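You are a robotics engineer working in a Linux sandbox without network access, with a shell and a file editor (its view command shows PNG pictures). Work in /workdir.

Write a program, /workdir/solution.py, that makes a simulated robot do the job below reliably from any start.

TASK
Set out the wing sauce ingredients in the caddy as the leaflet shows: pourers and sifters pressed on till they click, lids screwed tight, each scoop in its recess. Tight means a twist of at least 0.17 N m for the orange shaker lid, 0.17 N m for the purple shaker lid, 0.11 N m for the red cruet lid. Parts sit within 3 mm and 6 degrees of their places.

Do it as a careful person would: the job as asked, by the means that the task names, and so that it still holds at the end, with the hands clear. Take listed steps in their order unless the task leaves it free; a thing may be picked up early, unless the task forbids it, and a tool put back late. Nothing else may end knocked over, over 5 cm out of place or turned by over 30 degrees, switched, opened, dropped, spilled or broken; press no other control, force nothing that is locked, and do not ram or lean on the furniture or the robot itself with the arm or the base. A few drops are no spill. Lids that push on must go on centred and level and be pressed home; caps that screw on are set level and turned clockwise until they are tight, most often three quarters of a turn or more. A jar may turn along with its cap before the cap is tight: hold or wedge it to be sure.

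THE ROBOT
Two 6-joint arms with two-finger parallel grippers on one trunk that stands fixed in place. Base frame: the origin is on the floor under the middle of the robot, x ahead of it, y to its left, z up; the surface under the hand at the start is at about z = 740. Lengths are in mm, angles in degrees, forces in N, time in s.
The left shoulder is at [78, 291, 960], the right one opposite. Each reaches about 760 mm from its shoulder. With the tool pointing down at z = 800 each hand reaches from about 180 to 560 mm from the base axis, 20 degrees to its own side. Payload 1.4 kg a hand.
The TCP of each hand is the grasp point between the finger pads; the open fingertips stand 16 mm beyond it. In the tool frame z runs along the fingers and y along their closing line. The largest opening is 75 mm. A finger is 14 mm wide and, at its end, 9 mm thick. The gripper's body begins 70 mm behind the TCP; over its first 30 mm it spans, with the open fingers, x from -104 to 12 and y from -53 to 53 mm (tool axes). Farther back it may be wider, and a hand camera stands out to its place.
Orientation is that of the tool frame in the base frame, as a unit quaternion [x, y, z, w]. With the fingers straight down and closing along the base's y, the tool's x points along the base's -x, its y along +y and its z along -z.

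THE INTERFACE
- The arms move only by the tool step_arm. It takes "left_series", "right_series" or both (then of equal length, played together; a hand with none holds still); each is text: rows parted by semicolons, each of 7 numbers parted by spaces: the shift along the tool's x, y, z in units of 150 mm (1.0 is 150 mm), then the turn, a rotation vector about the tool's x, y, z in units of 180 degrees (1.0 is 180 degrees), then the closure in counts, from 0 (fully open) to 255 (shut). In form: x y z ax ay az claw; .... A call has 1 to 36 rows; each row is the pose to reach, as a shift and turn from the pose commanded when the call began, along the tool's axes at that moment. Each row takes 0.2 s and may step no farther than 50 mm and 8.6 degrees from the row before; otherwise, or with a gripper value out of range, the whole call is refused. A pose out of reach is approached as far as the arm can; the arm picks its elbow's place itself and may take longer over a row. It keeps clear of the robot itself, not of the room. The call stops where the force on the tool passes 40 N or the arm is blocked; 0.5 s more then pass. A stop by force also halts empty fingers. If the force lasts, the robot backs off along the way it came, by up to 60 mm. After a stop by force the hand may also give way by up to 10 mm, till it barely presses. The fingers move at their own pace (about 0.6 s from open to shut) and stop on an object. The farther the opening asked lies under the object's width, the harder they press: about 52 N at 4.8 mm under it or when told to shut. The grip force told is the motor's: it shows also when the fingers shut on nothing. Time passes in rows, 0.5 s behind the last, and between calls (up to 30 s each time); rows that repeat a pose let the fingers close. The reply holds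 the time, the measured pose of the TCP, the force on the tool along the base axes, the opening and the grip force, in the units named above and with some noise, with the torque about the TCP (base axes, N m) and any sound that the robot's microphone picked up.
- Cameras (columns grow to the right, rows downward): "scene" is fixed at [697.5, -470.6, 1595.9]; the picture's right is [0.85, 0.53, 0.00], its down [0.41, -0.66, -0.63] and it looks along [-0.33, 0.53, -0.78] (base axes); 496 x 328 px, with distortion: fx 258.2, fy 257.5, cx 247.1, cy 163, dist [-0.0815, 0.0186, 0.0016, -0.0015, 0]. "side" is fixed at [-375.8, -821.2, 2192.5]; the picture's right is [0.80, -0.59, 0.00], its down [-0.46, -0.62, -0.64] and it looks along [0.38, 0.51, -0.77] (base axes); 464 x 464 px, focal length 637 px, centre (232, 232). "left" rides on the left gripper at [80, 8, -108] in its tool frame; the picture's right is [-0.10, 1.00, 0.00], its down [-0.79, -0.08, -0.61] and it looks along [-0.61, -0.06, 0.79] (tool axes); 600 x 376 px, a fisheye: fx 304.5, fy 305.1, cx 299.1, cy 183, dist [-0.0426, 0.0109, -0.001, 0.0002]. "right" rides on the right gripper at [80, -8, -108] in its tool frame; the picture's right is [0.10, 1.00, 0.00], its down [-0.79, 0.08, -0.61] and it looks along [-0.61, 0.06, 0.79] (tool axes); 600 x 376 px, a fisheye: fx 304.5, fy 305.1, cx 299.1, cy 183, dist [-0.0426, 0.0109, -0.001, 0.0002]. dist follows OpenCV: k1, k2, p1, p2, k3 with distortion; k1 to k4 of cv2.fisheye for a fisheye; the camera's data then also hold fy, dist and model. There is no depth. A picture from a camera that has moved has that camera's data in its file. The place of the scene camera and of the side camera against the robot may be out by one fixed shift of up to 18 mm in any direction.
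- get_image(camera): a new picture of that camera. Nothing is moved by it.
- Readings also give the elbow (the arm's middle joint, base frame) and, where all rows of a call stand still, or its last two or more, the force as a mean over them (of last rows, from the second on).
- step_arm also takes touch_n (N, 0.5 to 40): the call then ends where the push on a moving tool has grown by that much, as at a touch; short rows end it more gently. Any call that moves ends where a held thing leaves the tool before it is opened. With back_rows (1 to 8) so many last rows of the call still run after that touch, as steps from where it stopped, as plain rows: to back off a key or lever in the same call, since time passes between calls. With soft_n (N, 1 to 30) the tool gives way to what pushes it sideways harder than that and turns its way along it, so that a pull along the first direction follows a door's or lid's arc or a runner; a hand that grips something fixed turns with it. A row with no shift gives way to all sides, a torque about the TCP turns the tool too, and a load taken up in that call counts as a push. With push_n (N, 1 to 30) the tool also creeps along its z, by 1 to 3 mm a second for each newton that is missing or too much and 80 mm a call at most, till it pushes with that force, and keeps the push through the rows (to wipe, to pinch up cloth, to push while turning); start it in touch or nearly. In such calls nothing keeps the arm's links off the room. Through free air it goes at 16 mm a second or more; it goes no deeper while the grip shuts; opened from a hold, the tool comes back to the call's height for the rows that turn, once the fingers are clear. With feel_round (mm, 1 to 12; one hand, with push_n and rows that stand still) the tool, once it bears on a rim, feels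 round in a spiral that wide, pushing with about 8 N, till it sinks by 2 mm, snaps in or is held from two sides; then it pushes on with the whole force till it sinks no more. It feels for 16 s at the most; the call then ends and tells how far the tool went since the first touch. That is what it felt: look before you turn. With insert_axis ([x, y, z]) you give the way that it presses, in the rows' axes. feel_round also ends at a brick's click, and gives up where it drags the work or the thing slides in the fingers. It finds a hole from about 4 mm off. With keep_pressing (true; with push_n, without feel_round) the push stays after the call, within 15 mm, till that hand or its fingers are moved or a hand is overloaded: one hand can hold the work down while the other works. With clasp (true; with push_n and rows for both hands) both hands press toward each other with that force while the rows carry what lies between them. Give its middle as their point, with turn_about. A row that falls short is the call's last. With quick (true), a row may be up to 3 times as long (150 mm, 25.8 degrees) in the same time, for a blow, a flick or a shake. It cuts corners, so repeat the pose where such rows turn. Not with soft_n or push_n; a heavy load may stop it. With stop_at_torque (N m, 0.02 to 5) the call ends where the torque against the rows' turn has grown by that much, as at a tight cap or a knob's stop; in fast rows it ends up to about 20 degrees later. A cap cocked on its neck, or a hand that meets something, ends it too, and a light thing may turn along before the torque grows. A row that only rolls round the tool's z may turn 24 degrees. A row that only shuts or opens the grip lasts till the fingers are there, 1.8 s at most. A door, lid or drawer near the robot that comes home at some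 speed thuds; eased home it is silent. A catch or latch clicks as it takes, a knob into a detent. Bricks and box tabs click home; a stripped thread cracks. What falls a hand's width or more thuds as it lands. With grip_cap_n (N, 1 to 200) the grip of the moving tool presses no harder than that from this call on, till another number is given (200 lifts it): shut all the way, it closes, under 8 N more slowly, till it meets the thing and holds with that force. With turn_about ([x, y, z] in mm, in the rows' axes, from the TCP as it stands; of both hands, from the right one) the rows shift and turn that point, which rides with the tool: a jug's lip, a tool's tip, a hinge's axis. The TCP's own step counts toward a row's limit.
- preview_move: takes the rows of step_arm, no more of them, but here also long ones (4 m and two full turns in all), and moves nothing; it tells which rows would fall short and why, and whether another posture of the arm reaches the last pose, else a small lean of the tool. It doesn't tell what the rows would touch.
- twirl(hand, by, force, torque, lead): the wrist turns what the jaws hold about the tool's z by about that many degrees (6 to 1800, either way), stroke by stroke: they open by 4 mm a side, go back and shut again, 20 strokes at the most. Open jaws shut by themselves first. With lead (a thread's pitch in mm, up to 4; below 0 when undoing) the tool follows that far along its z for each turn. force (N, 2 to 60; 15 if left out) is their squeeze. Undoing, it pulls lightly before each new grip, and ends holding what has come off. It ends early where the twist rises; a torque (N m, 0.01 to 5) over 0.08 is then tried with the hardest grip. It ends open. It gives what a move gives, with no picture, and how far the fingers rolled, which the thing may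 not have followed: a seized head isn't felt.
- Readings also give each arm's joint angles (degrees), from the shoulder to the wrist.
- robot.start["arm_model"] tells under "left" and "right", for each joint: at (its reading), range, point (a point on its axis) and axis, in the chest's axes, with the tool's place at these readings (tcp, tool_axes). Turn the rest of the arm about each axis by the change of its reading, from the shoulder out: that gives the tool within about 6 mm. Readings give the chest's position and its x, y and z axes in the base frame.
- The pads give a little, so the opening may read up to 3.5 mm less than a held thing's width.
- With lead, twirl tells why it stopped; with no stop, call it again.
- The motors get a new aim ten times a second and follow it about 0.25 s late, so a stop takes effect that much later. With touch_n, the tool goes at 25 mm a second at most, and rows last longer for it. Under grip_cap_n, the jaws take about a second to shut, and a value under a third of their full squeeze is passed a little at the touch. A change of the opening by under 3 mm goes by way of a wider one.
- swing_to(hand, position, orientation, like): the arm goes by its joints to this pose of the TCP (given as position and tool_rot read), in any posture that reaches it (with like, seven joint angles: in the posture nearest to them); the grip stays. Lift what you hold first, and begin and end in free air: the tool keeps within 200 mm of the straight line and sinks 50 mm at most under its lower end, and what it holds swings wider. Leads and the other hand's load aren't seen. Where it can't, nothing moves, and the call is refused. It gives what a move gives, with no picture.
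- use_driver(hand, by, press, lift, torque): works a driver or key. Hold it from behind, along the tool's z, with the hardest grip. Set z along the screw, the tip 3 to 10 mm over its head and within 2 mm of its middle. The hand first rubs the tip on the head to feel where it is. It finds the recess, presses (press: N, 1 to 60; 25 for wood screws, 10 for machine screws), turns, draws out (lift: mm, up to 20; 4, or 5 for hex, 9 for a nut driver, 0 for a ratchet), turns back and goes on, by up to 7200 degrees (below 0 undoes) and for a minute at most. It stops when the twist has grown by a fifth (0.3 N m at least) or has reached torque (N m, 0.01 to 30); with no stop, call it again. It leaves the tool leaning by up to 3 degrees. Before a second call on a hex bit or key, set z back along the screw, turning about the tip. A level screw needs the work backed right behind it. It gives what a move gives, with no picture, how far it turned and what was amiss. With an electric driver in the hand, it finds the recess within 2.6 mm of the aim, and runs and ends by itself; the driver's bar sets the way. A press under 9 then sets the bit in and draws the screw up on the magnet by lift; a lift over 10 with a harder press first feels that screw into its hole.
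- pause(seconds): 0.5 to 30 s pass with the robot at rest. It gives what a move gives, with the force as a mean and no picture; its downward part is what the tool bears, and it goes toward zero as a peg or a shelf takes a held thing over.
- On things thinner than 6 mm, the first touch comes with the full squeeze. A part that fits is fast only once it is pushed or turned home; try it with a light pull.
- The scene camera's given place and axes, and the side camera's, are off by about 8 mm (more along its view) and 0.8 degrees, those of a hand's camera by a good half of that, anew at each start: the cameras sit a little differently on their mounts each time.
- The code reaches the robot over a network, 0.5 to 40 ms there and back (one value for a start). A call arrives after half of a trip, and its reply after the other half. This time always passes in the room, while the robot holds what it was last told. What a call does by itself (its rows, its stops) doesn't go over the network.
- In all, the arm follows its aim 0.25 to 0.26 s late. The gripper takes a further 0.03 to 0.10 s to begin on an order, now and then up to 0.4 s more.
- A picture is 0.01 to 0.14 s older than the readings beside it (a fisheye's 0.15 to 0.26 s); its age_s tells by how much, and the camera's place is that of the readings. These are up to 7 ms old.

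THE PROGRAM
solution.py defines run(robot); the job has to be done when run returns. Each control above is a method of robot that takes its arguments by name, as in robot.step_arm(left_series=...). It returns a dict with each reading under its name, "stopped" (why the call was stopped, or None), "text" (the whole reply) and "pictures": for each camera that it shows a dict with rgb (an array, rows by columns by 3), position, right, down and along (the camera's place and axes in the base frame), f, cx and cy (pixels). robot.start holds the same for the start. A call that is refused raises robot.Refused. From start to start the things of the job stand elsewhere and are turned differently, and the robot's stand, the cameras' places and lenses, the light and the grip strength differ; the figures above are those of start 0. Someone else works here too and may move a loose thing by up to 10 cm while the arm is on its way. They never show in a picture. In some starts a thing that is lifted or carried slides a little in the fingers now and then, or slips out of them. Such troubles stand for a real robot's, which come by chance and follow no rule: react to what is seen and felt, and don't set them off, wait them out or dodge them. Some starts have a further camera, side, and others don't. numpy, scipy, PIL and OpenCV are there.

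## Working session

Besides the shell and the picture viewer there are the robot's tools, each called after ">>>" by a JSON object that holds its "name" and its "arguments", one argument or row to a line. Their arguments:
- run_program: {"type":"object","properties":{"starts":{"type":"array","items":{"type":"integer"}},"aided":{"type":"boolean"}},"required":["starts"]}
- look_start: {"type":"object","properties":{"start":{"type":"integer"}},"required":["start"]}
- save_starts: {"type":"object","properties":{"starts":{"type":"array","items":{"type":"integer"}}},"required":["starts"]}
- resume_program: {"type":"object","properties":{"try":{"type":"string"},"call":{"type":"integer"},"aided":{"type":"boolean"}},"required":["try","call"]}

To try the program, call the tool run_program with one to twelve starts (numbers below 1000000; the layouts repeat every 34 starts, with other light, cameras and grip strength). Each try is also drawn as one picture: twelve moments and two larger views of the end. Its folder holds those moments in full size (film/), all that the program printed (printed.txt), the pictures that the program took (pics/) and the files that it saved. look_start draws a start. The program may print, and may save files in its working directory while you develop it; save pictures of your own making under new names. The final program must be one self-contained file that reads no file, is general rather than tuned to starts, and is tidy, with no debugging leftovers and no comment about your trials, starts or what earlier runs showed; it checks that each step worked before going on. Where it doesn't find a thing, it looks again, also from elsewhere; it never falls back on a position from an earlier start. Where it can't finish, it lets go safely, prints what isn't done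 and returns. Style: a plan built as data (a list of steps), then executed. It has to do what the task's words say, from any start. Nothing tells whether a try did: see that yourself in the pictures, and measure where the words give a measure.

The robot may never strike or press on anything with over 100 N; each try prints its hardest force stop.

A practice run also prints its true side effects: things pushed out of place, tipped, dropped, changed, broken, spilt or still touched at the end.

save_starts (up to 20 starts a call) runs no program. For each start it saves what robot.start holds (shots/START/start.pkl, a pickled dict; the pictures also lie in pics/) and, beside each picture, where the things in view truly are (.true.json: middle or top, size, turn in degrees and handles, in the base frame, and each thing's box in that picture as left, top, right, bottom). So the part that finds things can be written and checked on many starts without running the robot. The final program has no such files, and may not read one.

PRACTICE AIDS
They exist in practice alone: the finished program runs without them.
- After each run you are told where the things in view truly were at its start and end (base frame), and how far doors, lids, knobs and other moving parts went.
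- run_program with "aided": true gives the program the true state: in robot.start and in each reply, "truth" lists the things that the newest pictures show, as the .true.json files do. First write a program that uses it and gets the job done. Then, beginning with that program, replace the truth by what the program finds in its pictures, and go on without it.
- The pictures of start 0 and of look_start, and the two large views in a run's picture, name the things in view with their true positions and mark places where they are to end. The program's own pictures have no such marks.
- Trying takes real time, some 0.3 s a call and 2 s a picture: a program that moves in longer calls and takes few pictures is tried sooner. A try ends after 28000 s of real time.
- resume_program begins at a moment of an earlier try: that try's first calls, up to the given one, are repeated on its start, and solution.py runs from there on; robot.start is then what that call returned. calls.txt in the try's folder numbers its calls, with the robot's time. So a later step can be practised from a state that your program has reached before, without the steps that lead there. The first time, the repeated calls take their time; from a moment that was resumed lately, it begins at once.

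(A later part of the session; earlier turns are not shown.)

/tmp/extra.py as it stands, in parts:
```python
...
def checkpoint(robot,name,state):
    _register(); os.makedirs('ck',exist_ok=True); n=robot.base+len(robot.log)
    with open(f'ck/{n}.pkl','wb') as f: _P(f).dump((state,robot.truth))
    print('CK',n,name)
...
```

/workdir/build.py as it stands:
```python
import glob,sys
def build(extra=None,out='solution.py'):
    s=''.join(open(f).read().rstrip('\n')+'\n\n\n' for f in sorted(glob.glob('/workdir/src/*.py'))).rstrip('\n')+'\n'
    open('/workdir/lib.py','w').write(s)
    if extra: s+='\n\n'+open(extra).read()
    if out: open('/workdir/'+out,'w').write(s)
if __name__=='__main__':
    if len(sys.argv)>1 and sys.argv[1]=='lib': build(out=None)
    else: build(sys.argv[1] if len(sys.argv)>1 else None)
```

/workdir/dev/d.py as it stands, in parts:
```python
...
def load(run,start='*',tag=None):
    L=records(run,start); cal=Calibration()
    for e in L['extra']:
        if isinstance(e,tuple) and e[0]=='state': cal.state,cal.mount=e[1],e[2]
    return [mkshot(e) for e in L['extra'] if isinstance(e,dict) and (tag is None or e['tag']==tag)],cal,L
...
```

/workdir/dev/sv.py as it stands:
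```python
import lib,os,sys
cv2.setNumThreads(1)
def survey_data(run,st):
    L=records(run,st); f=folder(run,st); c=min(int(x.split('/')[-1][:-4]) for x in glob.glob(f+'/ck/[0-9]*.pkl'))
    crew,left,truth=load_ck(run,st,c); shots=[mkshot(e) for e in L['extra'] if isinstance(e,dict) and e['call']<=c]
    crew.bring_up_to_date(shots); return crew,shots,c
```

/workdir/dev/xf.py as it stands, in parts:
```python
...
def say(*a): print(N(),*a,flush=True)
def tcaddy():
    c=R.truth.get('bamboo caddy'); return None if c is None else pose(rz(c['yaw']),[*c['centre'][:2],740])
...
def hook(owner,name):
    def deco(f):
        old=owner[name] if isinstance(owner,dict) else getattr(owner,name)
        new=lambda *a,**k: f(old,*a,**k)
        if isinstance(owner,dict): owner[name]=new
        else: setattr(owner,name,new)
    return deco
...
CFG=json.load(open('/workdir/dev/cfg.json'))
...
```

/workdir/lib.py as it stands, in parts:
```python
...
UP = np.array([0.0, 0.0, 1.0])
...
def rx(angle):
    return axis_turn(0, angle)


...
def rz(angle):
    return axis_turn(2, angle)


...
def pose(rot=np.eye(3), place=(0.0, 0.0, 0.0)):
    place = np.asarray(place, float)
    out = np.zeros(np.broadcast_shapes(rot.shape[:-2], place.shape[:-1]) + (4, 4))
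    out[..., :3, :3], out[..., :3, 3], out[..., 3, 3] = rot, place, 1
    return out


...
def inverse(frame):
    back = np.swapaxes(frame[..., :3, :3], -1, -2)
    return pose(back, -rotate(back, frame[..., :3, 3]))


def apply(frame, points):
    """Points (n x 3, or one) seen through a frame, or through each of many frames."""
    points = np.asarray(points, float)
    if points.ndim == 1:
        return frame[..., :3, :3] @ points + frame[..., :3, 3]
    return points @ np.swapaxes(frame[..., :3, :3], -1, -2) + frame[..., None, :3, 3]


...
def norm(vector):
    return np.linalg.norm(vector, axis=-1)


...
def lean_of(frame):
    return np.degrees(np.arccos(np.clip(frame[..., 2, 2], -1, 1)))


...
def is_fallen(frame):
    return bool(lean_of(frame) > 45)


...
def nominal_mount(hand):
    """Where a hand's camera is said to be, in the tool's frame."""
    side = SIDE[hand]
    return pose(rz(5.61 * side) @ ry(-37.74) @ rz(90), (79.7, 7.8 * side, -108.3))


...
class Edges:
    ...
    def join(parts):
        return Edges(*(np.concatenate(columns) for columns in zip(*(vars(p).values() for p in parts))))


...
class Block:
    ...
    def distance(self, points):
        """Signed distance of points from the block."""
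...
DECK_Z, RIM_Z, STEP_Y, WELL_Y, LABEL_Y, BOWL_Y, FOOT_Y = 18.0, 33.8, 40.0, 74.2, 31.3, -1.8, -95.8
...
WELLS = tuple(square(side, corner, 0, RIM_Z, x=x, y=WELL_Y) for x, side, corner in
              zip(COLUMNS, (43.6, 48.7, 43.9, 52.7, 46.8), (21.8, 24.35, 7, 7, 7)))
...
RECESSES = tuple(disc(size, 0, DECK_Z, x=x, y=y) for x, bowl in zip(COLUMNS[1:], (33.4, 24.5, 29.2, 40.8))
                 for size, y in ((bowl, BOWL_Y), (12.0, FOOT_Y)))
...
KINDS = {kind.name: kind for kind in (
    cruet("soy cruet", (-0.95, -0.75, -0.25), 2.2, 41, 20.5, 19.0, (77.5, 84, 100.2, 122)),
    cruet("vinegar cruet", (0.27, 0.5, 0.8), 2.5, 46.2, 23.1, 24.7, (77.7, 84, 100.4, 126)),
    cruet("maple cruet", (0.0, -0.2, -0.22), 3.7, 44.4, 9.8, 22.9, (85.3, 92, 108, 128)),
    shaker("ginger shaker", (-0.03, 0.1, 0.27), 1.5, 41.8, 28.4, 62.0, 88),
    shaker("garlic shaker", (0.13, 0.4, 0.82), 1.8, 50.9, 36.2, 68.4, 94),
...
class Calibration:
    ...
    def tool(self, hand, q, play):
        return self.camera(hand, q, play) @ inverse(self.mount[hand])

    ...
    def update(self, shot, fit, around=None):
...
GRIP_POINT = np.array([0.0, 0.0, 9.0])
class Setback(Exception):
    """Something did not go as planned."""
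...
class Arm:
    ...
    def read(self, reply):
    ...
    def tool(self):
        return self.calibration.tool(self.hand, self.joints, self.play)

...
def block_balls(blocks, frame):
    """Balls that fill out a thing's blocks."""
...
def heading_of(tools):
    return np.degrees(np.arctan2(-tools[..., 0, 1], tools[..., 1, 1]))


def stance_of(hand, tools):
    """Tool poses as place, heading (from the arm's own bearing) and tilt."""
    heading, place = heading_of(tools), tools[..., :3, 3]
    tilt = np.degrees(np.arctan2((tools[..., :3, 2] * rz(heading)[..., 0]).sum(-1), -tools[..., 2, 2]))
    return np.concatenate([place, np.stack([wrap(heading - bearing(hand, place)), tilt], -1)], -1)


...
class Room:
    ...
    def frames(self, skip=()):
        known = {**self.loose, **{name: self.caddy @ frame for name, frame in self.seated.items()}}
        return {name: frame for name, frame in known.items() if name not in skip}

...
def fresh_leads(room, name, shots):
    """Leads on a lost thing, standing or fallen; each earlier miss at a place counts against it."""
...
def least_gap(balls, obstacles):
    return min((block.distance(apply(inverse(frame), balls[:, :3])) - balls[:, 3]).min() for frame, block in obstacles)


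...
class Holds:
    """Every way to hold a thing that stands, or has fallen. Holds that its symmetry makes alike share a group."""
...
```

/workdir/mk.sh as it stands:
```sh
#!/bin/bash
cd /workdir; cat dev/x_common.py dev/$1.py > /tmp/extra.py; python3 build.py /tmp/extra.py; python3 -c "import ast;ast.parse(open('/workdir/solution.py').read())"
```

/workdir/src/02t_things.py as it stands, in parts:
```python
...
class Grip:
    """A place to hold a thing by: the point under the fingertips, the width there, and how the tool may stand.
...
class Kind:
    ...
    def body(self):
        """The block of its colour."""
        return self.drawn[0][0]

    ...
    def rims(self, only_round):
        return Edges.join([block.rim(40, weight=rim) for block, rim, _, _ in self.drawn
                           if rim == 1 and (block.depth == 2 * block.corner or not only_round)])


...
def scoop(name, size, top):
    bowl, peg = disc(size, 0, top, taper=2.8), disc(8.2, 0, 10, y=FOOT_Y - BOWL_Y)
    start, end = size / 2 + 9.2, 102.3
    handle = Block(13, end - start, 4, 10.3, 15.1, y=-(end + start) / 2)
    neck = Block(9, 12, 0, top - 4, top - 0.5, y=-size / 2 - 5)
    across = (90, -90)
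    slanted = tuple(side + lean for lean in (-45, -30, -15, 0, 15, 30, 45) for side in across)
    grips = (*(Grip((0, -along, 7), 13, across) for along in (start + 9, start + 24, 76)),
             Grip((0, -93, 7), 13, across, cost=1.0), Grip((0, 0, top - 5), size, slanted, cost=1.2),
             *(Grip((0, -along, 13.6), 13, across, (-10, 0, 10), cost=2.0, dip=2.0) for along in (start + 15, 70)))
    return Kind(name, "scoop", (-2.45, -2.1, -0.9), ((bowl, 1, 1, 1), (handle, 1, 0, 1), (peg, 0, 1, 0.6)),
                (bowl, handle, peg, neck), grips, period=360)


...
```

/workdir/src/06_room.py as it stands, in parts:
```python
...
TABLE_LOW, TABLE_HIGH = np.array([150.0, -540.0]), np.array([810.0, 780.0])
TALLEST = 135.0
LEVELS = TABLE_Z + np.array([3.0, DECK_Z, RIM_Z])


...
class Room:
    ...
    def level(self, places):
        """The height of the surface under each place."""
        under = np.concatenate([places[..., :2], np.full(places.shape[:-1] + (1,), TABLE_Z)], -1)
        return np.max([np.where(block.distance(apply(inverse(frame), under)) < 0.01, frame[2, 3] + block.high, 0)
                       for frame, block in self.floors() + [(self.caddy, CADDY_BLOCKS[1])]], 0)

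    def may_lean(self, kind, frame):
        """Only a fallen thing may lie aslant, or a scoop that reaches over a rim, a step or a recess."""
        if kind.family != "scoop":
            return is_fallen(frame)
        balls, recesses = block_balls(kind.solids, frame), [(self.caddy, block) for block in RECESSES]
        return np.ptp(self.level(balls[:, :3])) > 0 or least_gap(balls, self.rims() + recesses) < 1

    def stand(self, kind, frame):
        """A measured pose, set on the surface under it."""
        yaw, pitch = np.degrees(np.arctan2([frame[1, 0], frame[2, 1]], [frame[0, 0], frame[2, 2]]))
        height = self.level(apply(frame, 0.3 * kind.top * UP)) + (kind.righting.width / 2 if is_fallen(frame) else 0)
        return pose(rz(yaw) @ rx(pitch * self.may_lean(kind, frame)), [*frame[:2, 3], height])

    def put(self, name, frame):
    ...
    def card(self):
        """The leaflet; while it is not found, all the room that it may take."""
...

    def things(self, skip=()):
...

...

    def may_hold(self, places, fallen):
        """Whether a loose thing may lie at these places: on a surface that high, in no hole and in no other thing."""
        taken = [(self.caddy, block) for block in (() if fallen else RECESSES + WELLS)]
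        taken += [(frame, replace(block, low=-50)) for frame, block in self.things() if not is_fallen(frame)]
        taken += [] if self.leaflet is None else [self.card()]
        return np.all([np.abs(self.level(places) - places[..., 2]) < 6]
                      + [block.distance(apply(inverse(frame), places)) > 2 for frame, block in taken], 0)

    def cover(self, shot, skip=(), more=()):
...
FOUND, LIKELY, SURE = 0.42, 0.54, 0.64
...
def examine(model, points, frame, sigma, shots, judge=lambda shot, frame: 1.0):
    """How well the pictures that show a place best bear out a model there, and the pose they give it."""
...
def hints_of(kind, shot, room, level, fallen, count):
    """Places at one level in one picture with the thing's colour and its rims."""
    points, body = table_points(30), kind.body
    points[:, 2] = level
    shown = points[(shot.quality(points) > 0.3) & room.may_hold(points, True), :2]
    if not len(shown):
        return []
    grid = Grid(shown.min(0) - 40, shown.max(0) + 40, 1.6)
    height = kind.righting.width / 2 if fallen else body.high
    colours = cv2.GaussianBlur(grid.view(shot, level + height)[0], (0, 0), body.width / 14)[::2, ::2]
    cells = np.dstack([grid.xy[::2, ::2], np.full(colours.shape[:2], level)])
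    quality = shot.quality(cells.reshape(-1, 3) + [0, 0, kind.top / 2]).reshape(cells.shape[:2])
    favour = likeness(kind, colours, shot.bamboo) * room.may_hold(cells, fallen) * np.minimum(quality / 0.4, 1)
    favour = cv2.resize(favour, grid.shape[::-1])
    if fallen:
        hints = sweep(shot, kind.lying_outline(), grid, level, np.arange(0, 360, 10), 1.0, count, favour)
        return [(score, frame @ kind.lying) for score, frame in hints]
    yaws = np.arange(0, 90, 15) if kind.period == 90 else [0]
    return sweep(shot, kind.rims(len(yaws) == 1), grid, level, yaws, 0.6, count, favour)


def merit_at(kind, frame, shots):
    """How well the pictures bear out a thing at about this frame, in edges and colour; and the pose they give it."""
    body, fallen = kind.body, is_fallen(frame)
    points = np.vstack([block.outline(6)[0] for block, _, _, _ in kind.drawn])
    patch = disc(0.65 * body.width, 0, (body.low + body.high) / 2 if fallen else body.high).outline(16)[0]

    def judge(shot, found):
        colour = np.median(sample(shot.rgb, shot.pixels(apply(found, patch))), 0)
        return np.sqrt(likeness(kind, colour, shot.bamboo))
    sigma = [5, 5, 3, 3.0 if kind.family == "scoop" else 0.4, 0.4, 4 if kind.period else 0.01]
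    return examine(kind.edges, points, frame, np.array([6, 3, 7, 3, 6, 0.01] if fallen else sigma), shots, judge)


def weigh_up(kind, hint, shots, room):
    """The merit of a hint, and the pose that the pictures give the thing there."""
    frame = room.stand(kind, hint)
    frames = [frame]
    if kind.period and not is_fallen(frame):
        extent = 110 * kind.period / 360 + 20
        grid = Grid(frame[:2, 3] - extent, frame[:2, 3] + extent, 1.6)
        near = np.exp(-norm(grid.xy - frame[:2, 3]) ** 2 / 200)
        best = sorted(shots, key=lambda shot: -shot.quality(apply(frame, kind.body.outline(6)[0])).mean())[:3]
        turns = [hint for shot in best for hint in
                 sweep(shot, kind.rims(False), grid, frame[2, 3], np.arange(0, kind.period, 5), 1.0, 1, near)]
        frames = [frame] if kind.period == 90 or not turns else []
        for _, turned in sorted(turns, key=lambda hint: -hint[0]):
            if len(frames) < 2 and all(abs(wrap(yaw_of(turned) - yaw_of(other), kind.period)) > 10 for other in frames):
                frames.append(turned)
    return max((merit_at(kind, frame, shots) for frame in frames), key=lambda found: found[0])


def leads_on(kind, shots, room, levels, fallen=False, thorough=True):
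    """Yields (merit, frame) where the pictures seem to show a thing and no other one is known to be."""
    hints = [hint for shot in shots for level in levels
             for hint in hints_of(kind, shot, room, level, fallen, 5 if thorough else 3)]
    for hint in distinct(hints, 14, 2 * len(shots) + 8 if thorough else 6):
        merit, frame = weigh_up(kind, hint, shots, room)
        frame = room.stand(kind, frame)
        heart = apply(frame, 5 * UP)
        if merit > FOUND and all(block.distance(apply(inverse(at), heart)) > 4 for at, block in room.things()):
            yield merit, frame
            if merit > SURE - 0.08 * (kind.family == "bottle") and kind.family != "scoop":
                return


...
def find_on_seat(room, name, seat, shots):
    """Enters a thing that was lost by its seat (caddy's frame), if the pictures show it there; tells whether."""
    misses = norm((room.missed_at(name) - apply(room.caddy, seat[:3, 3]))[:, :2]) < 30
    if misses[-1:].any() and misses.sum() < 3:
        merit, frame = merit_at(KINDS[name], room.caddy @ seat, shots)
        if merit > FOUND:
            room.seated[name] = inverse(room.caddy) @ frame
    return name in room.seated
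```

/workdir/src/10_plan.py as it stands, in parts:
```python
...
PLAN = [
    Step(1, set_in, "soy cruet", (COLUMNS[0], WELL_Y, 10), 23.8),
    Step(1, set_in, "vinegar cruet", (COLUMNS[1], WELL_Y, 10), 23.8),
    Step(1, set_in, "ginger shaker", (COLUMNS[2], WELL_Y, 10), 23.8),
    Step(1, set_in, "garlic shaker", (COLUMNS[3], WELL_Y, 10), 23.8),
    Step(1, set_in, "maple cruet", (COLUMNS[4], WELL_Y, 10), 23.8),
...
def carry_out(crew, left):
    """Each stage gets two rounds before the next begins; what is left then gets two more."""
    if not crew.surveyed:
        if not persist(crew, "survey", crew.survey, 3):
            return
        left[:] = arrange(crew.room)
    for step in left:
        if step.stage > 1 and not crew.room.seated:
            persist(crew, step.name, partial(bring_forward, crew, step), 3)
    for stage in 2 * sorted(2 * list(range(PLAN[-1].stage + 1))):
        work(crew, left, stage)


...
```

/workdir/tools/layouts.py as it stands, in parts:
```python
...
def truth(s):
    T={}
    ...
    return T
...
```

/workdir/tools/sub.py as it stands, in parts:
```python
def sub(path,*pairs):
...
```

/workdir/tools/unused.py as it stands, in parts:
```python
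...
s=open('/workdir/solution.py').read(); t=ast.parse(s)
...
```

View /workdir/view/a.png

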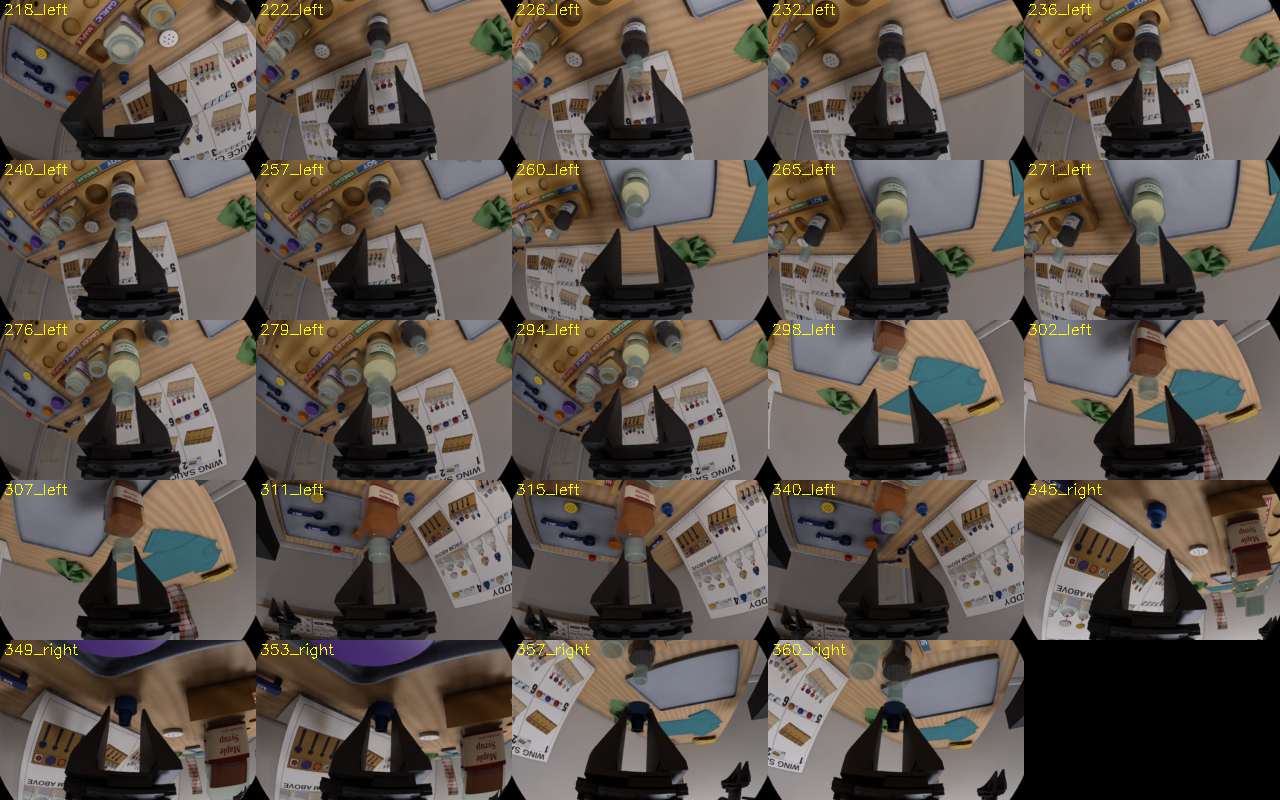

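```bash
cd /workdir && python3 tools/pm.py 39 1009 384,390,400,404,415,420,430,435,446,451,454,457 0 4 320; ls runs/039_start1009/pics | grep png | sed 's/_left.png/L/; s/_right.png/R/' | sort -n | tr '\n' ' ' | cut -c790-1200;  ./py <<'E'
import json,glob
for n in (384,390,400,404,415,420,430,435,446):
    f=glob.glob(f'/workdir/runs/039_start1009/pics/{n}_*.json')[0]; h=f.split('_')[-1][:-5]; p=json.load(open(f)); C=pose(Rotation.from_matrix(np.array([p[k] for k in('right','down','along')]).T).as_matrix(),p['position']); T=C@inverse(nominal_mount(h))
    print(n,h,stance_of(h,T).round(0),heading_of(T).round(0),apply(T,GRIP_POINT).round(1))
E
```

```text
[384, 390, 400, 404, 415, 420, 430, 435, 446, 451, 454, 457]
1013L 1018L 1022L 1025L 1037L 1041R 1045R 1049R 1053R 1056R 1066R 1069R 1074R 1080R 1084R 1087R 1099R 1103L 1106L 1109L 1112L 1115L 1118L 1121L 1126L 1138R 1144R 1150R 1154R 1157R 1166R 1170R 1174R 1178R 1181R 1200R 1205L 1208L 1211L 
384 left [ 209. -132.  801.   66.  -12.] -5.0 [ 206.8 -132.1  792.3]
390 left [ 190. -130.  760.   69.  -12.] -5.0 [ 187.6 -129.8  751.5]
400 left [ 208. -126.  800.   86.  -13.] 15.0 [ 206.4 -126.1  791.3]
404 left [ 192. -127.  760.   88.  -13.] 15.0 [ 190.1 -127.6  751.3]
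415 left [ 208. -126.  802.   96.  -13.] 25.0 [ 206.3 -126.9  793.5]
420 left [ 192. -125.  757.   98.  -13.] 25.0 [ 190.6 -125.7  748. ]
430 left [ 205. -131.  804.   56.  -12.] -15.0 [ 203.6 -131.   795.5]
435 left [ 187. -131.  757.   59.  -12.] -15.0 [ 185.4 -130.2  747.8]
446 right [ 201. -127.  812.  -43.  -12.] 8.0 [ 199.6 -127.5  803.1]
```

View /workdir/view/a.png

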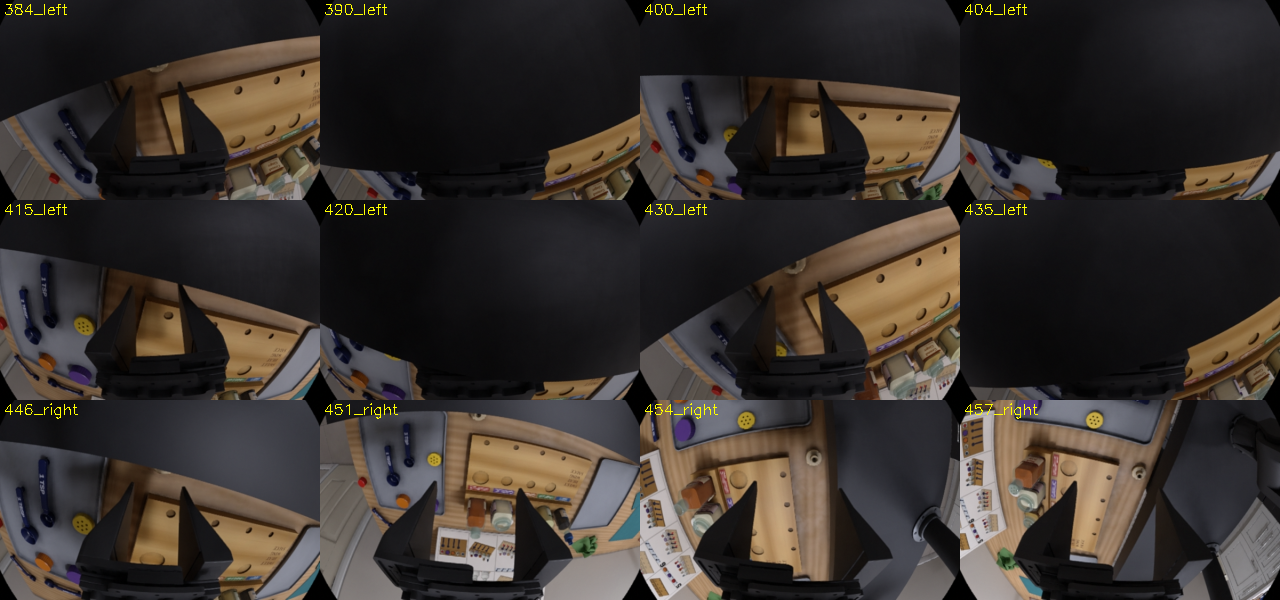

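```bash
cd /workdir && cat dev/plantest.py | head -60; ./py <<'E'
import json,glob
for n in (510,515,523,527,1126,1138,1144,1150,1154,1157):
    f=glob.glob(f'/workdir/runs/039_start1009/pics/{n}_*.json')[0]; h=f.split('_')[-1][:-5]; p=json.load(open(f)); C=pose(Rotation.from_matrix(np.array([p[k] for k in('right','down','along')]).T).as_matrix(),p['position']); T=C@inverse(nominal_mount(h))
    print(n,h,stance_of(h,T).round(0),heading_of(T).round(0),apply(T,GRIP_POINT).round(1))
E
python3 tools/pm.py 39 1009 1126,1138,1144,1150 0 4 320
```

```text
from d import *
def room_of(l):
    st,mount,loose,trays,leaf=pickle.load(open(f'/workdir/dev/rooms/{l}.pkl','rb')); cal=Calibration(); cal.state,cal.mount=st,mount
    room=Room(cal); room.loose,room.trays,room.leaflet=dict(loose),trays,leaf; return room
def plan(l):
    room=room_of(l); rng=np.random.default_rng(0); t=time.time(); out=[f'layout {l} n={len(room.loose)} caddy {room.calibration.state[-3:]}']
    P=arrange(room)
    for step in P:
        if step.stage>1 and step.name in room.loose:
            later=room.imagine(seats_of([o for o in PLAN if o.stage<step.stage])); a,b=effort(later,step)[0],effort(room,step)[0]
            if a>b+DETOUR:
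                c,h,spot=choose_way(room,step.name,hold_costs(later,step.name,room.caddy@seats_of(PLAN)[step.name]),rng,later)
                out.append(f'  forward {step.name} {a:.1f} {b:.1f} -> {c:.1f} {h} {None if spot is None else spot[:3,3]}')
                if spot is not None: room.put(step.name,spot)
    line='  '
    for stage in range(0,6):
        steps=[s for s in P if s.stage==stage]
        while steps:
            step=most_urgent(room,steps); steps.remove(step); seat=seats_of(PLAN)[step.name]; txt=step.name.replace('half ','h').replace('tablespoon','TB').replace('teaspoon','ts').split()[0][:6]+':'
            if step.name in room.loose:
                for k in range(3):
                    c,h,spot=choose_way(room,step.name,hold_costs(room,step.name,room.caddy@seat,step.exacting),rng)
                    txt+=f'{h[0]}{c:.1f}'
                    if spot is None: break
                    txt+='>'; room.vacated.append(room.loose[step.name][:3,3]); room.put(step.name,spot)
                room.vacated.append(room.loose[step.name][:3,3])
            room.forget(step.name); room.seated[step.name]=seat
            if stage==4:
                try: c,h,tilt,a,b=choose_strokes(room,step.name); txt+=f'[{h[0]}{c:.1f} t{tilt} s{a-b:.0f}]'
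                except Setback: txt+='[NONE]'
            line+=txt+' '
    out.append(line+f' ({time.time()-t:.0f}s)'); return '\n'.join(out)
if __name__=='__main__':
    for l in sys.argv[1:]: print(plan(int(l)),flush=True)
510 left [ 305. -226.  794.  -21.   28.] -86.0 [ 305.1 -229.8  785.8]
515 left [ 300. -224.  764.  -21.   27.] -86.0 [ 299.9 -228.6  756.5]
523 left [ 303. -227.  764.  -21.   28.] -86.0 [ 302.6 -231.   756.1]
527 left [425.  24. 889. -30.  27.] -68.0 [426.2  19.8 881.1]
1126 left [ 197. -118.  758.   87.  -13.] 15.0 [ 195.4 -119.   749.6]
1138 right [ 204. -116.  815.  -44.  -11.] 8.0 [ 202.2 -116.6  806. ]
1144 right [ 183. -121.  766.  -47.  -11.] 9.0 [ 181.5 -121.5  757.6]
1150 right [ 181. -119.  761.  -48.  -12.] 8.0 [ 179.6 -119.4  752.1]
1154 right [ 434. -374.  799.   -1.  -11.] -12.0 [ 432.5 -373.2  790.4]
1157 right [ 435. -372.  774.   -1.  -11.] -12.0 [ 433.3 -372.   765.6]
[1126, 1138, 1144, 1150]
```

View /workdir/view/a.png

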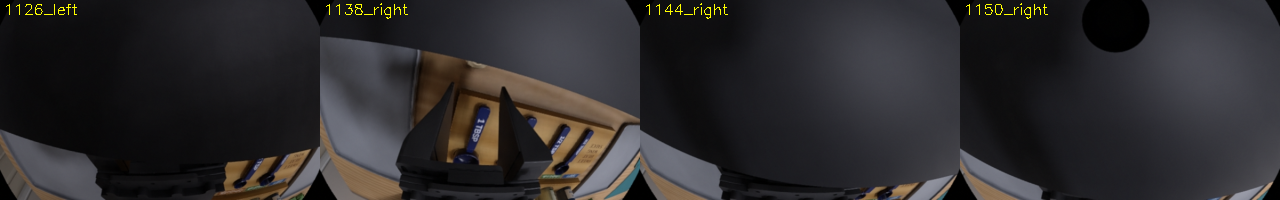

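```bash
cd /workdir && ls runs/039_start1003/pics | grep png | sed 's/_left.png/L/; s/_right.png/R/' | sort -n | tr '\n' ' ' | cut -c100-600; python3 tools/pm.py 39 1003 100 275 6 213
```

```text
1L 055L 059L 062L 066L 070L 073L 077L 080L 084L 088L 094L 099L 102L 120L 124L 128L 134L 138L 141L 157L 160L 166L 171L 180R 184R 187R 191R 194R 197R 201R 204R 207R 210R 214R 217R 222L 225L 228L 231L 235L 238L 243L 247L 252L 257L 260L 274L 278L 282L 288L 292L 296L 312L 316L 319L 322L 325L 329L 332L 335L 338L 341L 345L 348L 351L 356R 359R 362R 365R 368R 371R 375R 379R 383R 386R 389R 394L 398L 402L 406L 409L 424L 428R 433R 437R 441R 444R 470R 474R 479R 483R 487R 490R 509R 512R 518R 523R 527R 530R 550
[102, 120, 124, 128, 134, 138, 141, 157, 160, 166, 171, 180, 184, 187, 191, 194, 197, 201, 204, 207, 210, 214, 217, 222, 225, 228, 231, 235, 238, 243, 247, 252, 257, 260, 274]
```

View /workdir/view/a.png

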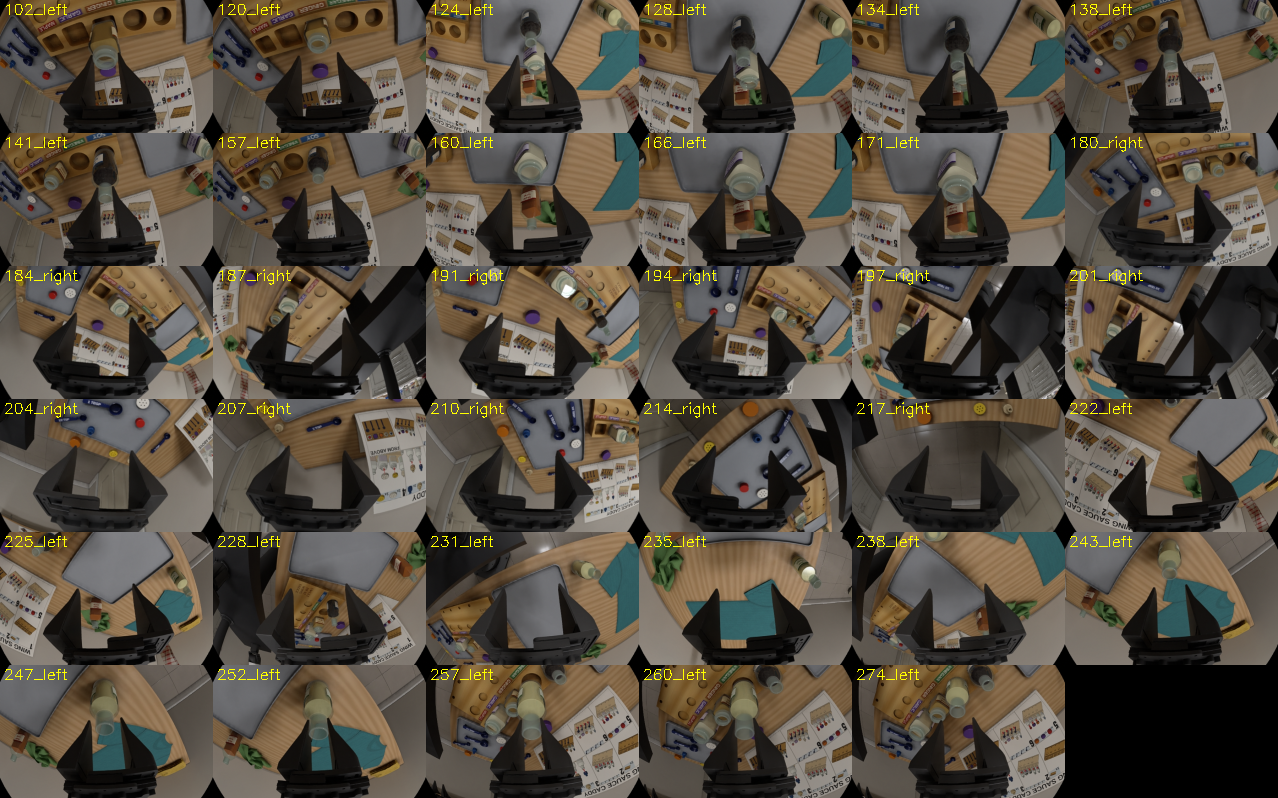

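```bash
cd /workdir && python3 tools/pm.py 39 1003 180,191,274,316,375,379,383,386,389,394,398,402,406,409,424 0 3 426
```

```text
[180, 191, 274, 316, 375, 379, 383, 386, 389, 394, 398, 402, 406, 409, 424]
```

View /workdir/view/a.png

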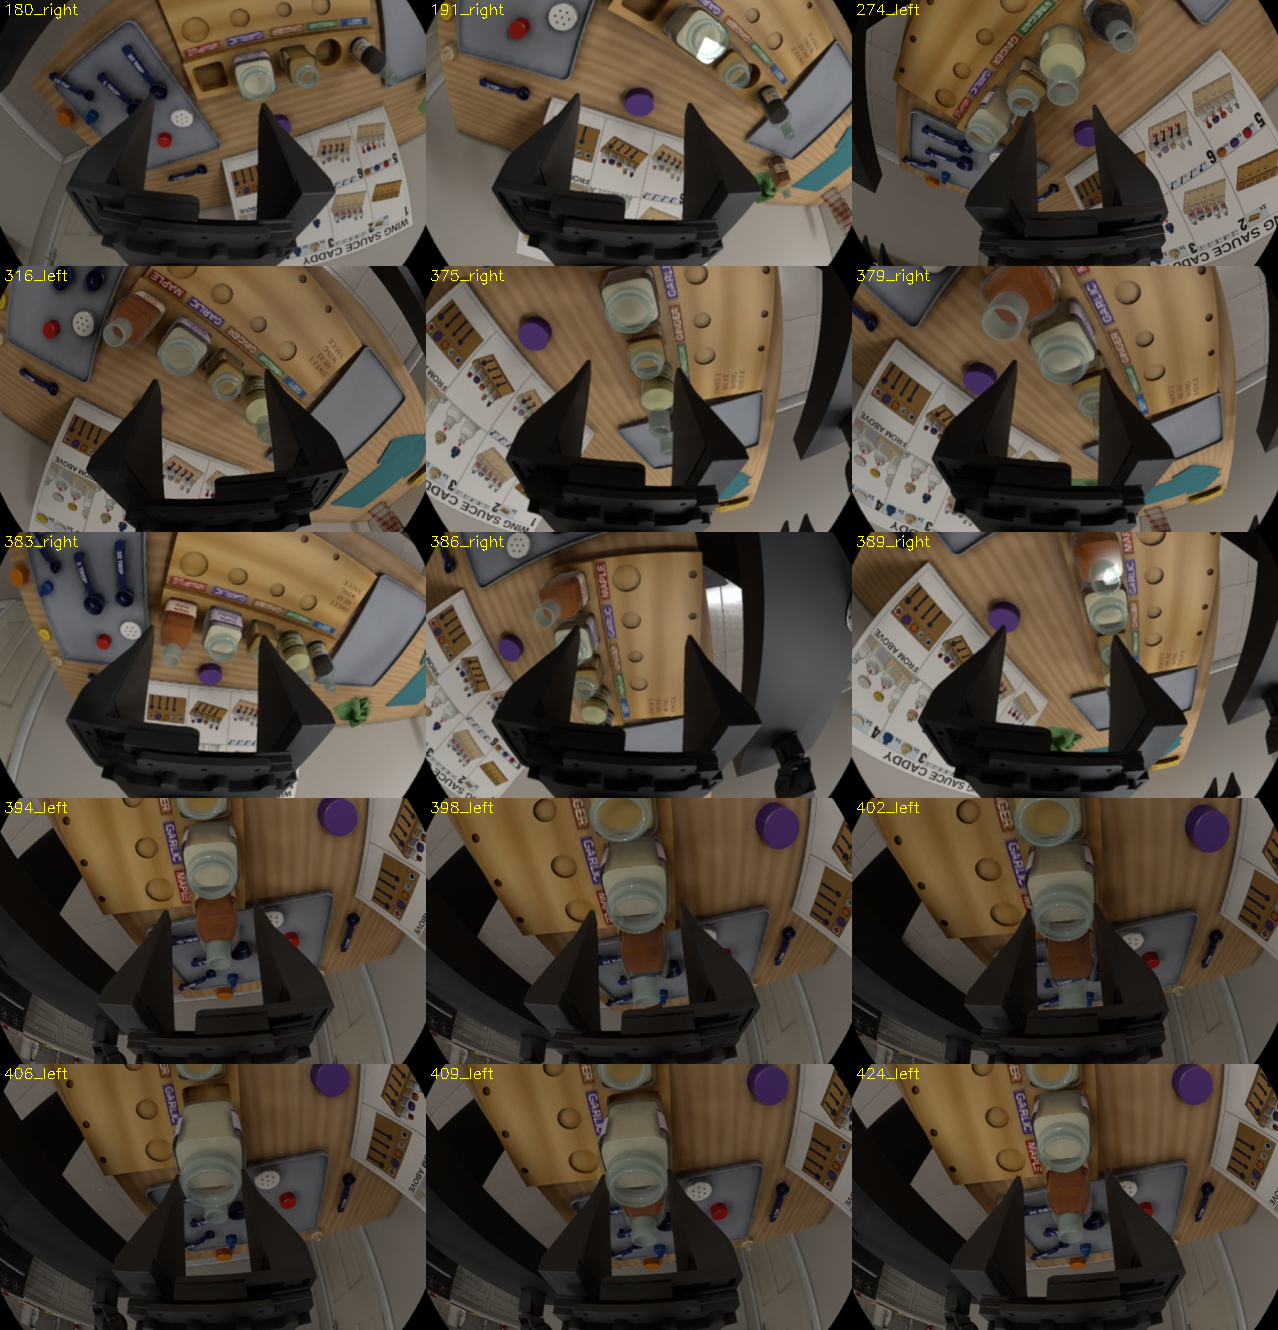

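```bash
cd /workdir && PYTHONPATH=$PYTHONPATH:/workdir/tools python3 - <<'E'
from sub import sub,between
R='src/06_room.py'
sub(R,'''    def may_lean(self, kind, frame):
        """Only a fallen thing may lie aslant, or a scoop that reaches over a rim, a step or a recess."""
        if kind.family != "scoop":
            return is_fallen(frame)
        balls, recesses = block_balls(kind.solids, frame), [(self.caddy, block) for block in RECESSES]
        return np.ptp(self.level(balls[:, :3])) > 0 or least_gap(balls, self.rims() + recesses) < 1

    def stand(self, kind, frame):
        """A measured pose, set on the surface under it."""
        yaw, pitch = np.degrees(np.arctan2([frame[1, 0], frame[2, 1]], [frame[0, 0], frame[2, 2]]))
        height = self.level(apply(frame, 0.3 * kind.top * UP)) + (kind.righting.width / 2 if is_fallen(frame) else 0)
        return pose(rz(yaw) @ rx(pitch * self.may_lean(kind, frame)), [*frame[:2, 3], height])
''','''    def in_well(self, places):
        local = apply(inverse(self.caddy), places)
        return np.any([replace(well, low=5, high=RIM_Z + 6).distance(local) < 0 for well in WELLS], 0)

    def may_lean(self, kind, frame):
        """Only a fallen thing may be aslant, or a scoop or a bottle that reaches over a rim, a step or a hole."""
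        if is_fallen(frame) or kind.family in SMALL:
            return is_fallen(frame)
        balls, holes = block_balls(kind.solids, frame), [(self.caddy, block) for block in RECESSES + WELLS]
        return np.ptp(self.level(balls[:, :3])) > 0 or least_gap(balls, self.rims() + holes) < 1

    def stand(self, kind, frame):
        """A measured pose, set on the surface under it; but a bottle may be caught on a rim or in a well."""
        leans = self.may_lean(kind, frame)
        if kind.family == "bottle" and not is_fallen(frame):
            if self.in_well(frame[:3, 3]) or (leans and lean_of(frame) > 4):
                return frame
            leans = False
        yaw, pitch = np.degrees(np.arctan2([frame[1, 0], frame[2, 1]], [frame[0, 0], frame[2, 2]]))
        height = self.level(apply(frame, 0.3 * kind.top * UP)) + (kind.righting.width / 2 if is_fallen(frame) else 0)
        return pose(rz(yaw) @ rx(pitch * leans), [*frame[:2, 3], height])
''','''    def may_hold(self, places, fallen):
        """Whether a loose thing may lie at these places: on a surface that high, in no hole and in no other thing."""
        taken = [(self.caddy, block) for block in (() if fallen else RECESSES + WELLS)]
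        taken += [(frame, replace(block, low=-50)) for frame, block in self.things() if not is_fallen(frame)]
        taken += [] if self.leaflet is None else [self.card()]
        return np.all([np.abs(self.level(places) - places[..., 2]) < 6]
                      + [block.distance(apply(inverse(frame), places)) > 2 for frame, block in taken], 0)
''','''    def may_hold(self, kind, places):
        """Whether a loose thing may be at these places: on a surface that high, and in no other thing."""
        taken = [(frame, replace(block, low=-50)) for frame, block in self.things() if not is_fallen(frame)]
        taken += [(self.caddy, block) for block in RECESSES + WELLS if kind.family in SMALL]
        taken += [] if self.leaflet is None else [self.card()]
        return np.all([(np.abs(self.level(places) - places[..., 2]) < 6) | self.in_well(places)]
                      + [block.distance(apply(inverse(frame), places)) > 2 for frame, block in taken], 0)

    def is_taken(self, kind, frame):
        """Whether a thing at this frame would be where another one is known to be."""
        points = np.vstack([apply(frame, 5 * UP), block_balls(kind.solids, frame)[:, :3]])
        inside = np.any([block.distance(apply(inverse(at), points)) < 4 for at, block in self.things()], 0)
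        return inside.any() and (inside[0] or inside.mean() > 0.3)
''','''TALLEST = 135.0
''','''TALLEST = 135.0
SMALL = "pourer", "sifter", "lid"
''','room.may_hold(points, True)','room.may_hold(kind, points)','room.may_hold(cells, fallen)','room.may_hold(kind, cells)',
'''def merit_at(kind, frame, shots):
''','''def merit_at(kind, frame, shots, room):
''','''    sigma = [5, 5, 3, 3.0 if kind.family == "scoop" else 0.4, 0.4, 4 if kind.period else 0.01]
    return examine(kind.edges, points, frame, np.array([6, 3, 7, 3, 6, 0.01] if fallen else sigma), shots, judge)
''','''    sigma = [5, 5, 3, 3.0 if kind.family == "scoop" else 0.4, 0.4, 4 if kind.period else 0.01]
    found = examine(kind.edges, points, frame, np.array([6, 3, 7, 3, 6, 0.01] if fallen else sigma), shots, judge)
    if kind.family == "bottle" and not fallen and found[0] < SURE and room.may_lean(kind, frame):
        spread = np.diag([4, 4, 6, 6, 6, sigma[5]])
        spread[:2, 3:5] = np.radians(6) * body.high * np.array([[0, -1], [1, 0]])
        for part in (1, 0.3):
            merit, frame = examine(kind.edges, points, frame, part * spread @ spread.T, shots, judge)
        found = (merit, frame) if merit > found[0] + 0.05 else found
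    return found
''','merit_at(kind, frame, shots) for','merit_at(kind, frame, shots, room) for','room.caddy @ seat, shots)','room.caddy @ seat, shots, room)',
'''        heart = apply(frame, 5 * UP)
        if merit > FOUND and all(block.distance(apply(inverse(at), heart)) > 4 for at, block in room.things()):
''','''        if merit > FOUND and not room.is_taken(kind, frame):
''')
sub('src/02t_things.py','''             Grip((0, -93, 7), 13, across, cost=1.0), Grip((0, 0, top - 5), size, slanted, cost=1.2),
''','''             Grip((0, -93, 7), 13, across, cost=1.0),
             Grip((0, 0, 2.5), size, slanted, cost=1.2), Grip((0, 0, max(top - 8, 7)), size, slanted, cost=2.0),
''')
sub('src/10_plan.py','''    """Each stage gets two rounds before the next begins; what is left then gets two more."""''','''    """Each stage gets three rounds before the next begins; what is left then gets two more."""''',
'''    for stage in 2 * sorted(2 * list(range(PLAN[-1].stage + 1))):
''','''    stages = list(range(PLAN[-1].stage + 1))
    for stage in sorted(3 * stages) + sorted(2 * stages):
''')
E
cat dev/rec.py; cat dev/cfg.json; grep -n "def \|^[A-Z]" dev/d.py | cut -c1-150; python3 - <<'E'
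import json
t=json.load(open('/workdir/shots/0/pics/000_scene.true.json')); print(str(t)[:900])
E
```

```text
import pickle,time,numpy as np
np.set_printoptions(precision=2,suppress=True,linewidth=190)
class Recorder:
    def __init__(s,robot): s._r=robot; s.start=robot.start; s.Refused=robot.Refused; s.watch=None; s.log=[]; s.tag=''; s.truth={}; s._truth(robot.start); s.extra=[]; s.base=0; s.first={}
    def _truth(s,r):
        for t in r.get('truth') or []:
            o=s.truth.get(t['name']); s.truth[t['name']]=t
            if o is not None and s.watch: s.watch(o,t)
    def __getattr__(s,n):
        f=getattr(s._r,n)
        def g(**k):
            r=f(**k); s._truth(r); s.log.append((n,{a:b for a,b in k.items() if not a.endswith('series')},{a:b for a,b in r.items() if a not in('left','right','scene','side','pictures','truth','text')},s.tag)); return r
        return g
    def save(s): pickle.dump(dict(log=s.log,extra=s.extra,truth=s.truth),open('log.pkl','wb'))
{}
4:def folder(run,start='*'): return sorted(glob.glob(f'/workdir/runs/{run:03d}_start{start}'))[0]
5:def records(run,start='*'):
10:def mkshot(e):
15:def load(run,start='*',tag=None):
20:def gam(rgb,g=0.75): return (255*(np.clip(rgb,0,255)/255)**g).astype(np.uint8)
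21:def crop(S,at,half=45,k=4,edges=None,frame=None,g=0.75):
29:def draw(shot,items,k=1,g=0.8):
35:def frames(s,cal):
43:def recs(run,start='*'): return {e['call']:e for e in records(run,start)['extra'] if isinstance(e,dict)}
44:def showfit(e,name,half=40,k=4,both=True,g=0.6):
49:def save(ims,cols,name='a'):
52:def true_frame(e,name,caddy=None):
59:def gauge(run,start='*'):
62:def load_ck(run,start,call):
67:        def persistent_load(s,p):
75:def last_ck(run,start,call): return max(c for c in (int(x.split('/')[-1][:-4]) for x in glob.glob(folder(run,start)+'/ck/[0-9]*.pkl')) if c<=call)
76:def tool_at_call(L,crew,hand,c):
78:def nearest(room,T,opening,skip=(),k=4):
84:def why(room,name,F=None,top=6):
93:def plan_view(room,centre,half=150,s=3,tools=(),name='/workdir/tmp/plan.png'):
95:    def px(P): return np.c_[(centre[1]-P[:,1]+half)*s,(centre[0]-P[:,0]+half)*s].astype(np.int32)
{'time_s': 0.0, 'things': [{'name': 'bamboo caddy', 'centre': [380.0, 159.0, 757.0], 'size': [324.0, 220.0, 34.0], 'yaw': -91.0, 'tilt': 0, 'foot_top_z': [740.0, 774.0], 'box': [220, 125, 306, 200]}, {'name': 'soy cruet', 'centre': [434.0, 489.0, 805.0], 'size': [41.0, 41.0, 122.0], 'yaw': -63.0, 'tilt': 0, 'foot_top_z': [744.0, 866.0], 'box': [304, 97, 317, 122]}, {'name': 'vinegar cruet', 'centre': [303.0, 439.0, 807.0], 'size': [46.0, 46.0, 126.0], 'yaw': 92.0, 'tilt': 0, 'foot_top_z': [744.0, 870.0], 'box': [275, 93, 287, 117]}, {'name': 'ginger shaker', 'centre': [295.0, 616.0, 784.0], 'size': [42.0, 42.0, 88.0], 'yaw': 0.0, 'tilt': 0, 'foot_top_z': [740.0, 828.0], 'box': [289, 81, 301, 98]}, {'name': 'garlic shaker', 'centre': [614.0, 501.0, 787.0], 'size': [51.0, 51.0, 94.0], 'yaw': -62.0, 'tilt': 0, 'foot_top_z': [740.0, 834.0], 'box': [340, 114, 356, 136]}, {'name': 'maple cruet
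```

```bash
cd /workdir && cat dev/xf.py > dev/xd.py && cat >> dev/xd.py <<'E'
START=int(os.getcwd().split('start')[-1]) if 'start' in os.getcwd() else 0
MODE=CFG.get('modes',{}).get(str(START),{}); TODROP=[n for n in KINDS if KINDS[n].family in MODE.get('drop',())]; DRNG=np.random.default_rng(START); ARMED=False; ROUNDS={}
class Opener:
    def __init__(s,r,h,c): s.r,s.h,s.c=r,h,c; s.Refused=r.Refused
    def step_arm(s,**k):
        rows=k[s.h+'_series'].split('; '); rows[-5:]=[' '.join(x.split()[:6])+f' {s.c}' for x in rows[-5:]]
        return s.r.step_arm(**{s.h+'_series':'; '.join(rows)})
@hook(Crew,'go')
def _(old,s,tool,high=False):
    global ARMED
    ARMED=s.held is not None and s.held.kind.name in TODROP
    try: return old(s,tool,high)
    finally: ARMED=False
@hook(Arm,'send')
def _(old,a,rows):
    global ARMED
    if not ARMED or len(rows)<9: return old(a,rows)
    ARMED=False; name=CREW.held.kind.name; TODROP.remove(name); k=int(DRNG.integers(6,len(rows)+1)); total=len(rows); rows=rows[:k]
    if k>30: old(a,rows[:k-20]); rows=rows[k-20:]
    a.robot=Opener(R,a.hand,int(np.clip(255*(1-(a.opening+12)/75),0,255)))
    try: old(a,rows)
    finally: a.robot=R
    say('DROP',name,f'row {k}/{total} foot',(inverse(CREW.room.caddy)@a.tool@CREW.held.frame)[:3,3].round(0)); raise Setback('dropped')
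@hook(Crew,'search')
def _(old,s,name,seat):
    checkpoint(R,'search '+name,(s,LEFT)); t=time.process_time()
    try: return old(s,name,seat)
    finally:
        F=s.room.frames().get(name); T=R.truth.get(name); C=tcaddy()
        say('SEARCH',name,'none' if F is None else f'found {apply(inverse(s.room.caddy)@F,KINDS[name].top/2*UP).round(0)} lean {lean_of(F):.0f}','true',None if T is None or C is None else (apply(inverse(C),T['centre']).round(0),T['tilt']),'cpu %.0f'%(time.process_time()-t))
@hook(G,'persist')
def _(old,crew,name,action,tries=4):
    f=getattr(action,'func',action)
    if name in KINDS and f is not bring_forward:
        ROUNDS[name]=ROUNDS.get(name,0)+1
        if ROUNDS[name]>MODE.get('rounds',9) or (KINDS[name].family!='bottle' and name not in MODE.get('only',KINDS)): return False
        tries+=name in TODROP
    return old(crew,name,action,tries)
E
python3 - <<'E'
import json
m={str(s):dict(drop=['bottle'],only=[],rounds=1) for s in (200,201,204,205,206,207,211,214)}
m.update({str(s):dict(drop=['pourer','sifter','lid','scoop'],rounds=1) for s in (208,216)})
m['1009']=dict(only=['beige pourer'],rounds=1); m['1002']=dict(only=['half teaspoon scoop'],rounds=1)
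json.dump(dict(calls=1300,modes=m),open('/workdir/dev/cfg.json','w'))
E
./mk.sh xd; grep -rn "getcwd\|cwd" dev/*.py | head -3; ls runs/038_start64 | head; python3 tools/unused.py | tail -1
cat > /tmp/t.py <<'E'
exec(open('/workdir/dev/sv.py').read())
crew,shots,c=survey_data(38,'64'); room=crew.room; t=time.time()
for n in ('soy cruet','blue pourer','teaspoon scoop'):
    F=room.loose.pop(n); L=fresh_leads(room,n,shots[::3]); print(n,[(round(m,2),norm((f-F)[:3,3]).round(1)) for m,f in L],time.time()-t); room.loose[n]=F
print(len(Holds(KINDS['teaspoon scoop'],False).tools))
E
./py < /tmp/t.py
```

```text
dev/xd.py:115:START=int(os.getcwd().split('start')[-1]) if 'start' in os.getcwd() else 0
calls.txt
ck
dev.txt
film
film.png
log.pkl
pics
printed.txt
sh
solution.py
undefined: []
soy cruet [(np.float64(0.64), np.float64(1.4))] 3.126863479614258
blue pourer [(np.float64(0.72), np.float64(3.6))] 6.20576548576355
teaspoon scoop [(np.float64(0.61), np.float64(0.4)), (np.float64(0.43), np.float64(89.8)), (np.float64(0.45), np.float64(250.1)), (np.float64(0.43), np.float64(428.1)), (np.float64(0.42), np.float64(402.0))] 34.533390283584595
534
```

```bash
cd /workdir && python3 - <<'E'
import json,glob
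L={}
for l in range(34):
    T={}
    for f in glob.glob(f'/workdir/shots/{l}/pics/*.true.json'):
        for t in json.load(open(f))['things']: T[t['name']]=t['centre']
    L[l]=T
json.dump(L,open('/workdir/dev/layouts.json','w')); print(len(L),min(len(t) for t in L.values()))
s=open('/workdir/dev/xd.py').read()
a=s.index("START=int("); b=s.index("class Opener")
s=s[:a]+'''MODE={}; TODROP=[]; DRNG=None; ARMED=False; ROUNDS={}
@hook(G,'run')
def _(old,robot):
    global DRNG
    L=json.load(open('/workdir/dev/layouts.json')); T=robot.start['truth']
    l=min(L,key=lambda l:sum(norm(np.array(t['centre'])-L[l].get(t['name'],t['centre'])) for t in T))
    MODE.update(CFG.get('modes',{}).get(l,{})); TODROP[:]=[n for n in KINDS if KINDS[n].family in MODE.get('drop',())]; DRNG=np.random.default_rng(int(l)+CFG.get('seed',0)); print('layout',l,end=' ')
    return old(robot)
'''+s[b:]
open('/workdir/dev/xd.py','w').write(s)
c=json.load(open('/workdir/dev/cfg.json')); c['modes']={str(int(k)%34):v for k,v in c['modes'].items()}; json.dump(c,open('/workdir/dev/cfg.json','w')); print(list(c['modes']))
E
./mk.sh xd; python3 -c "import solution"
```

```text
34 16
['30', '31', '0', '1', '2', '3', '7', '10', '4', '12', '23', '16']
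```

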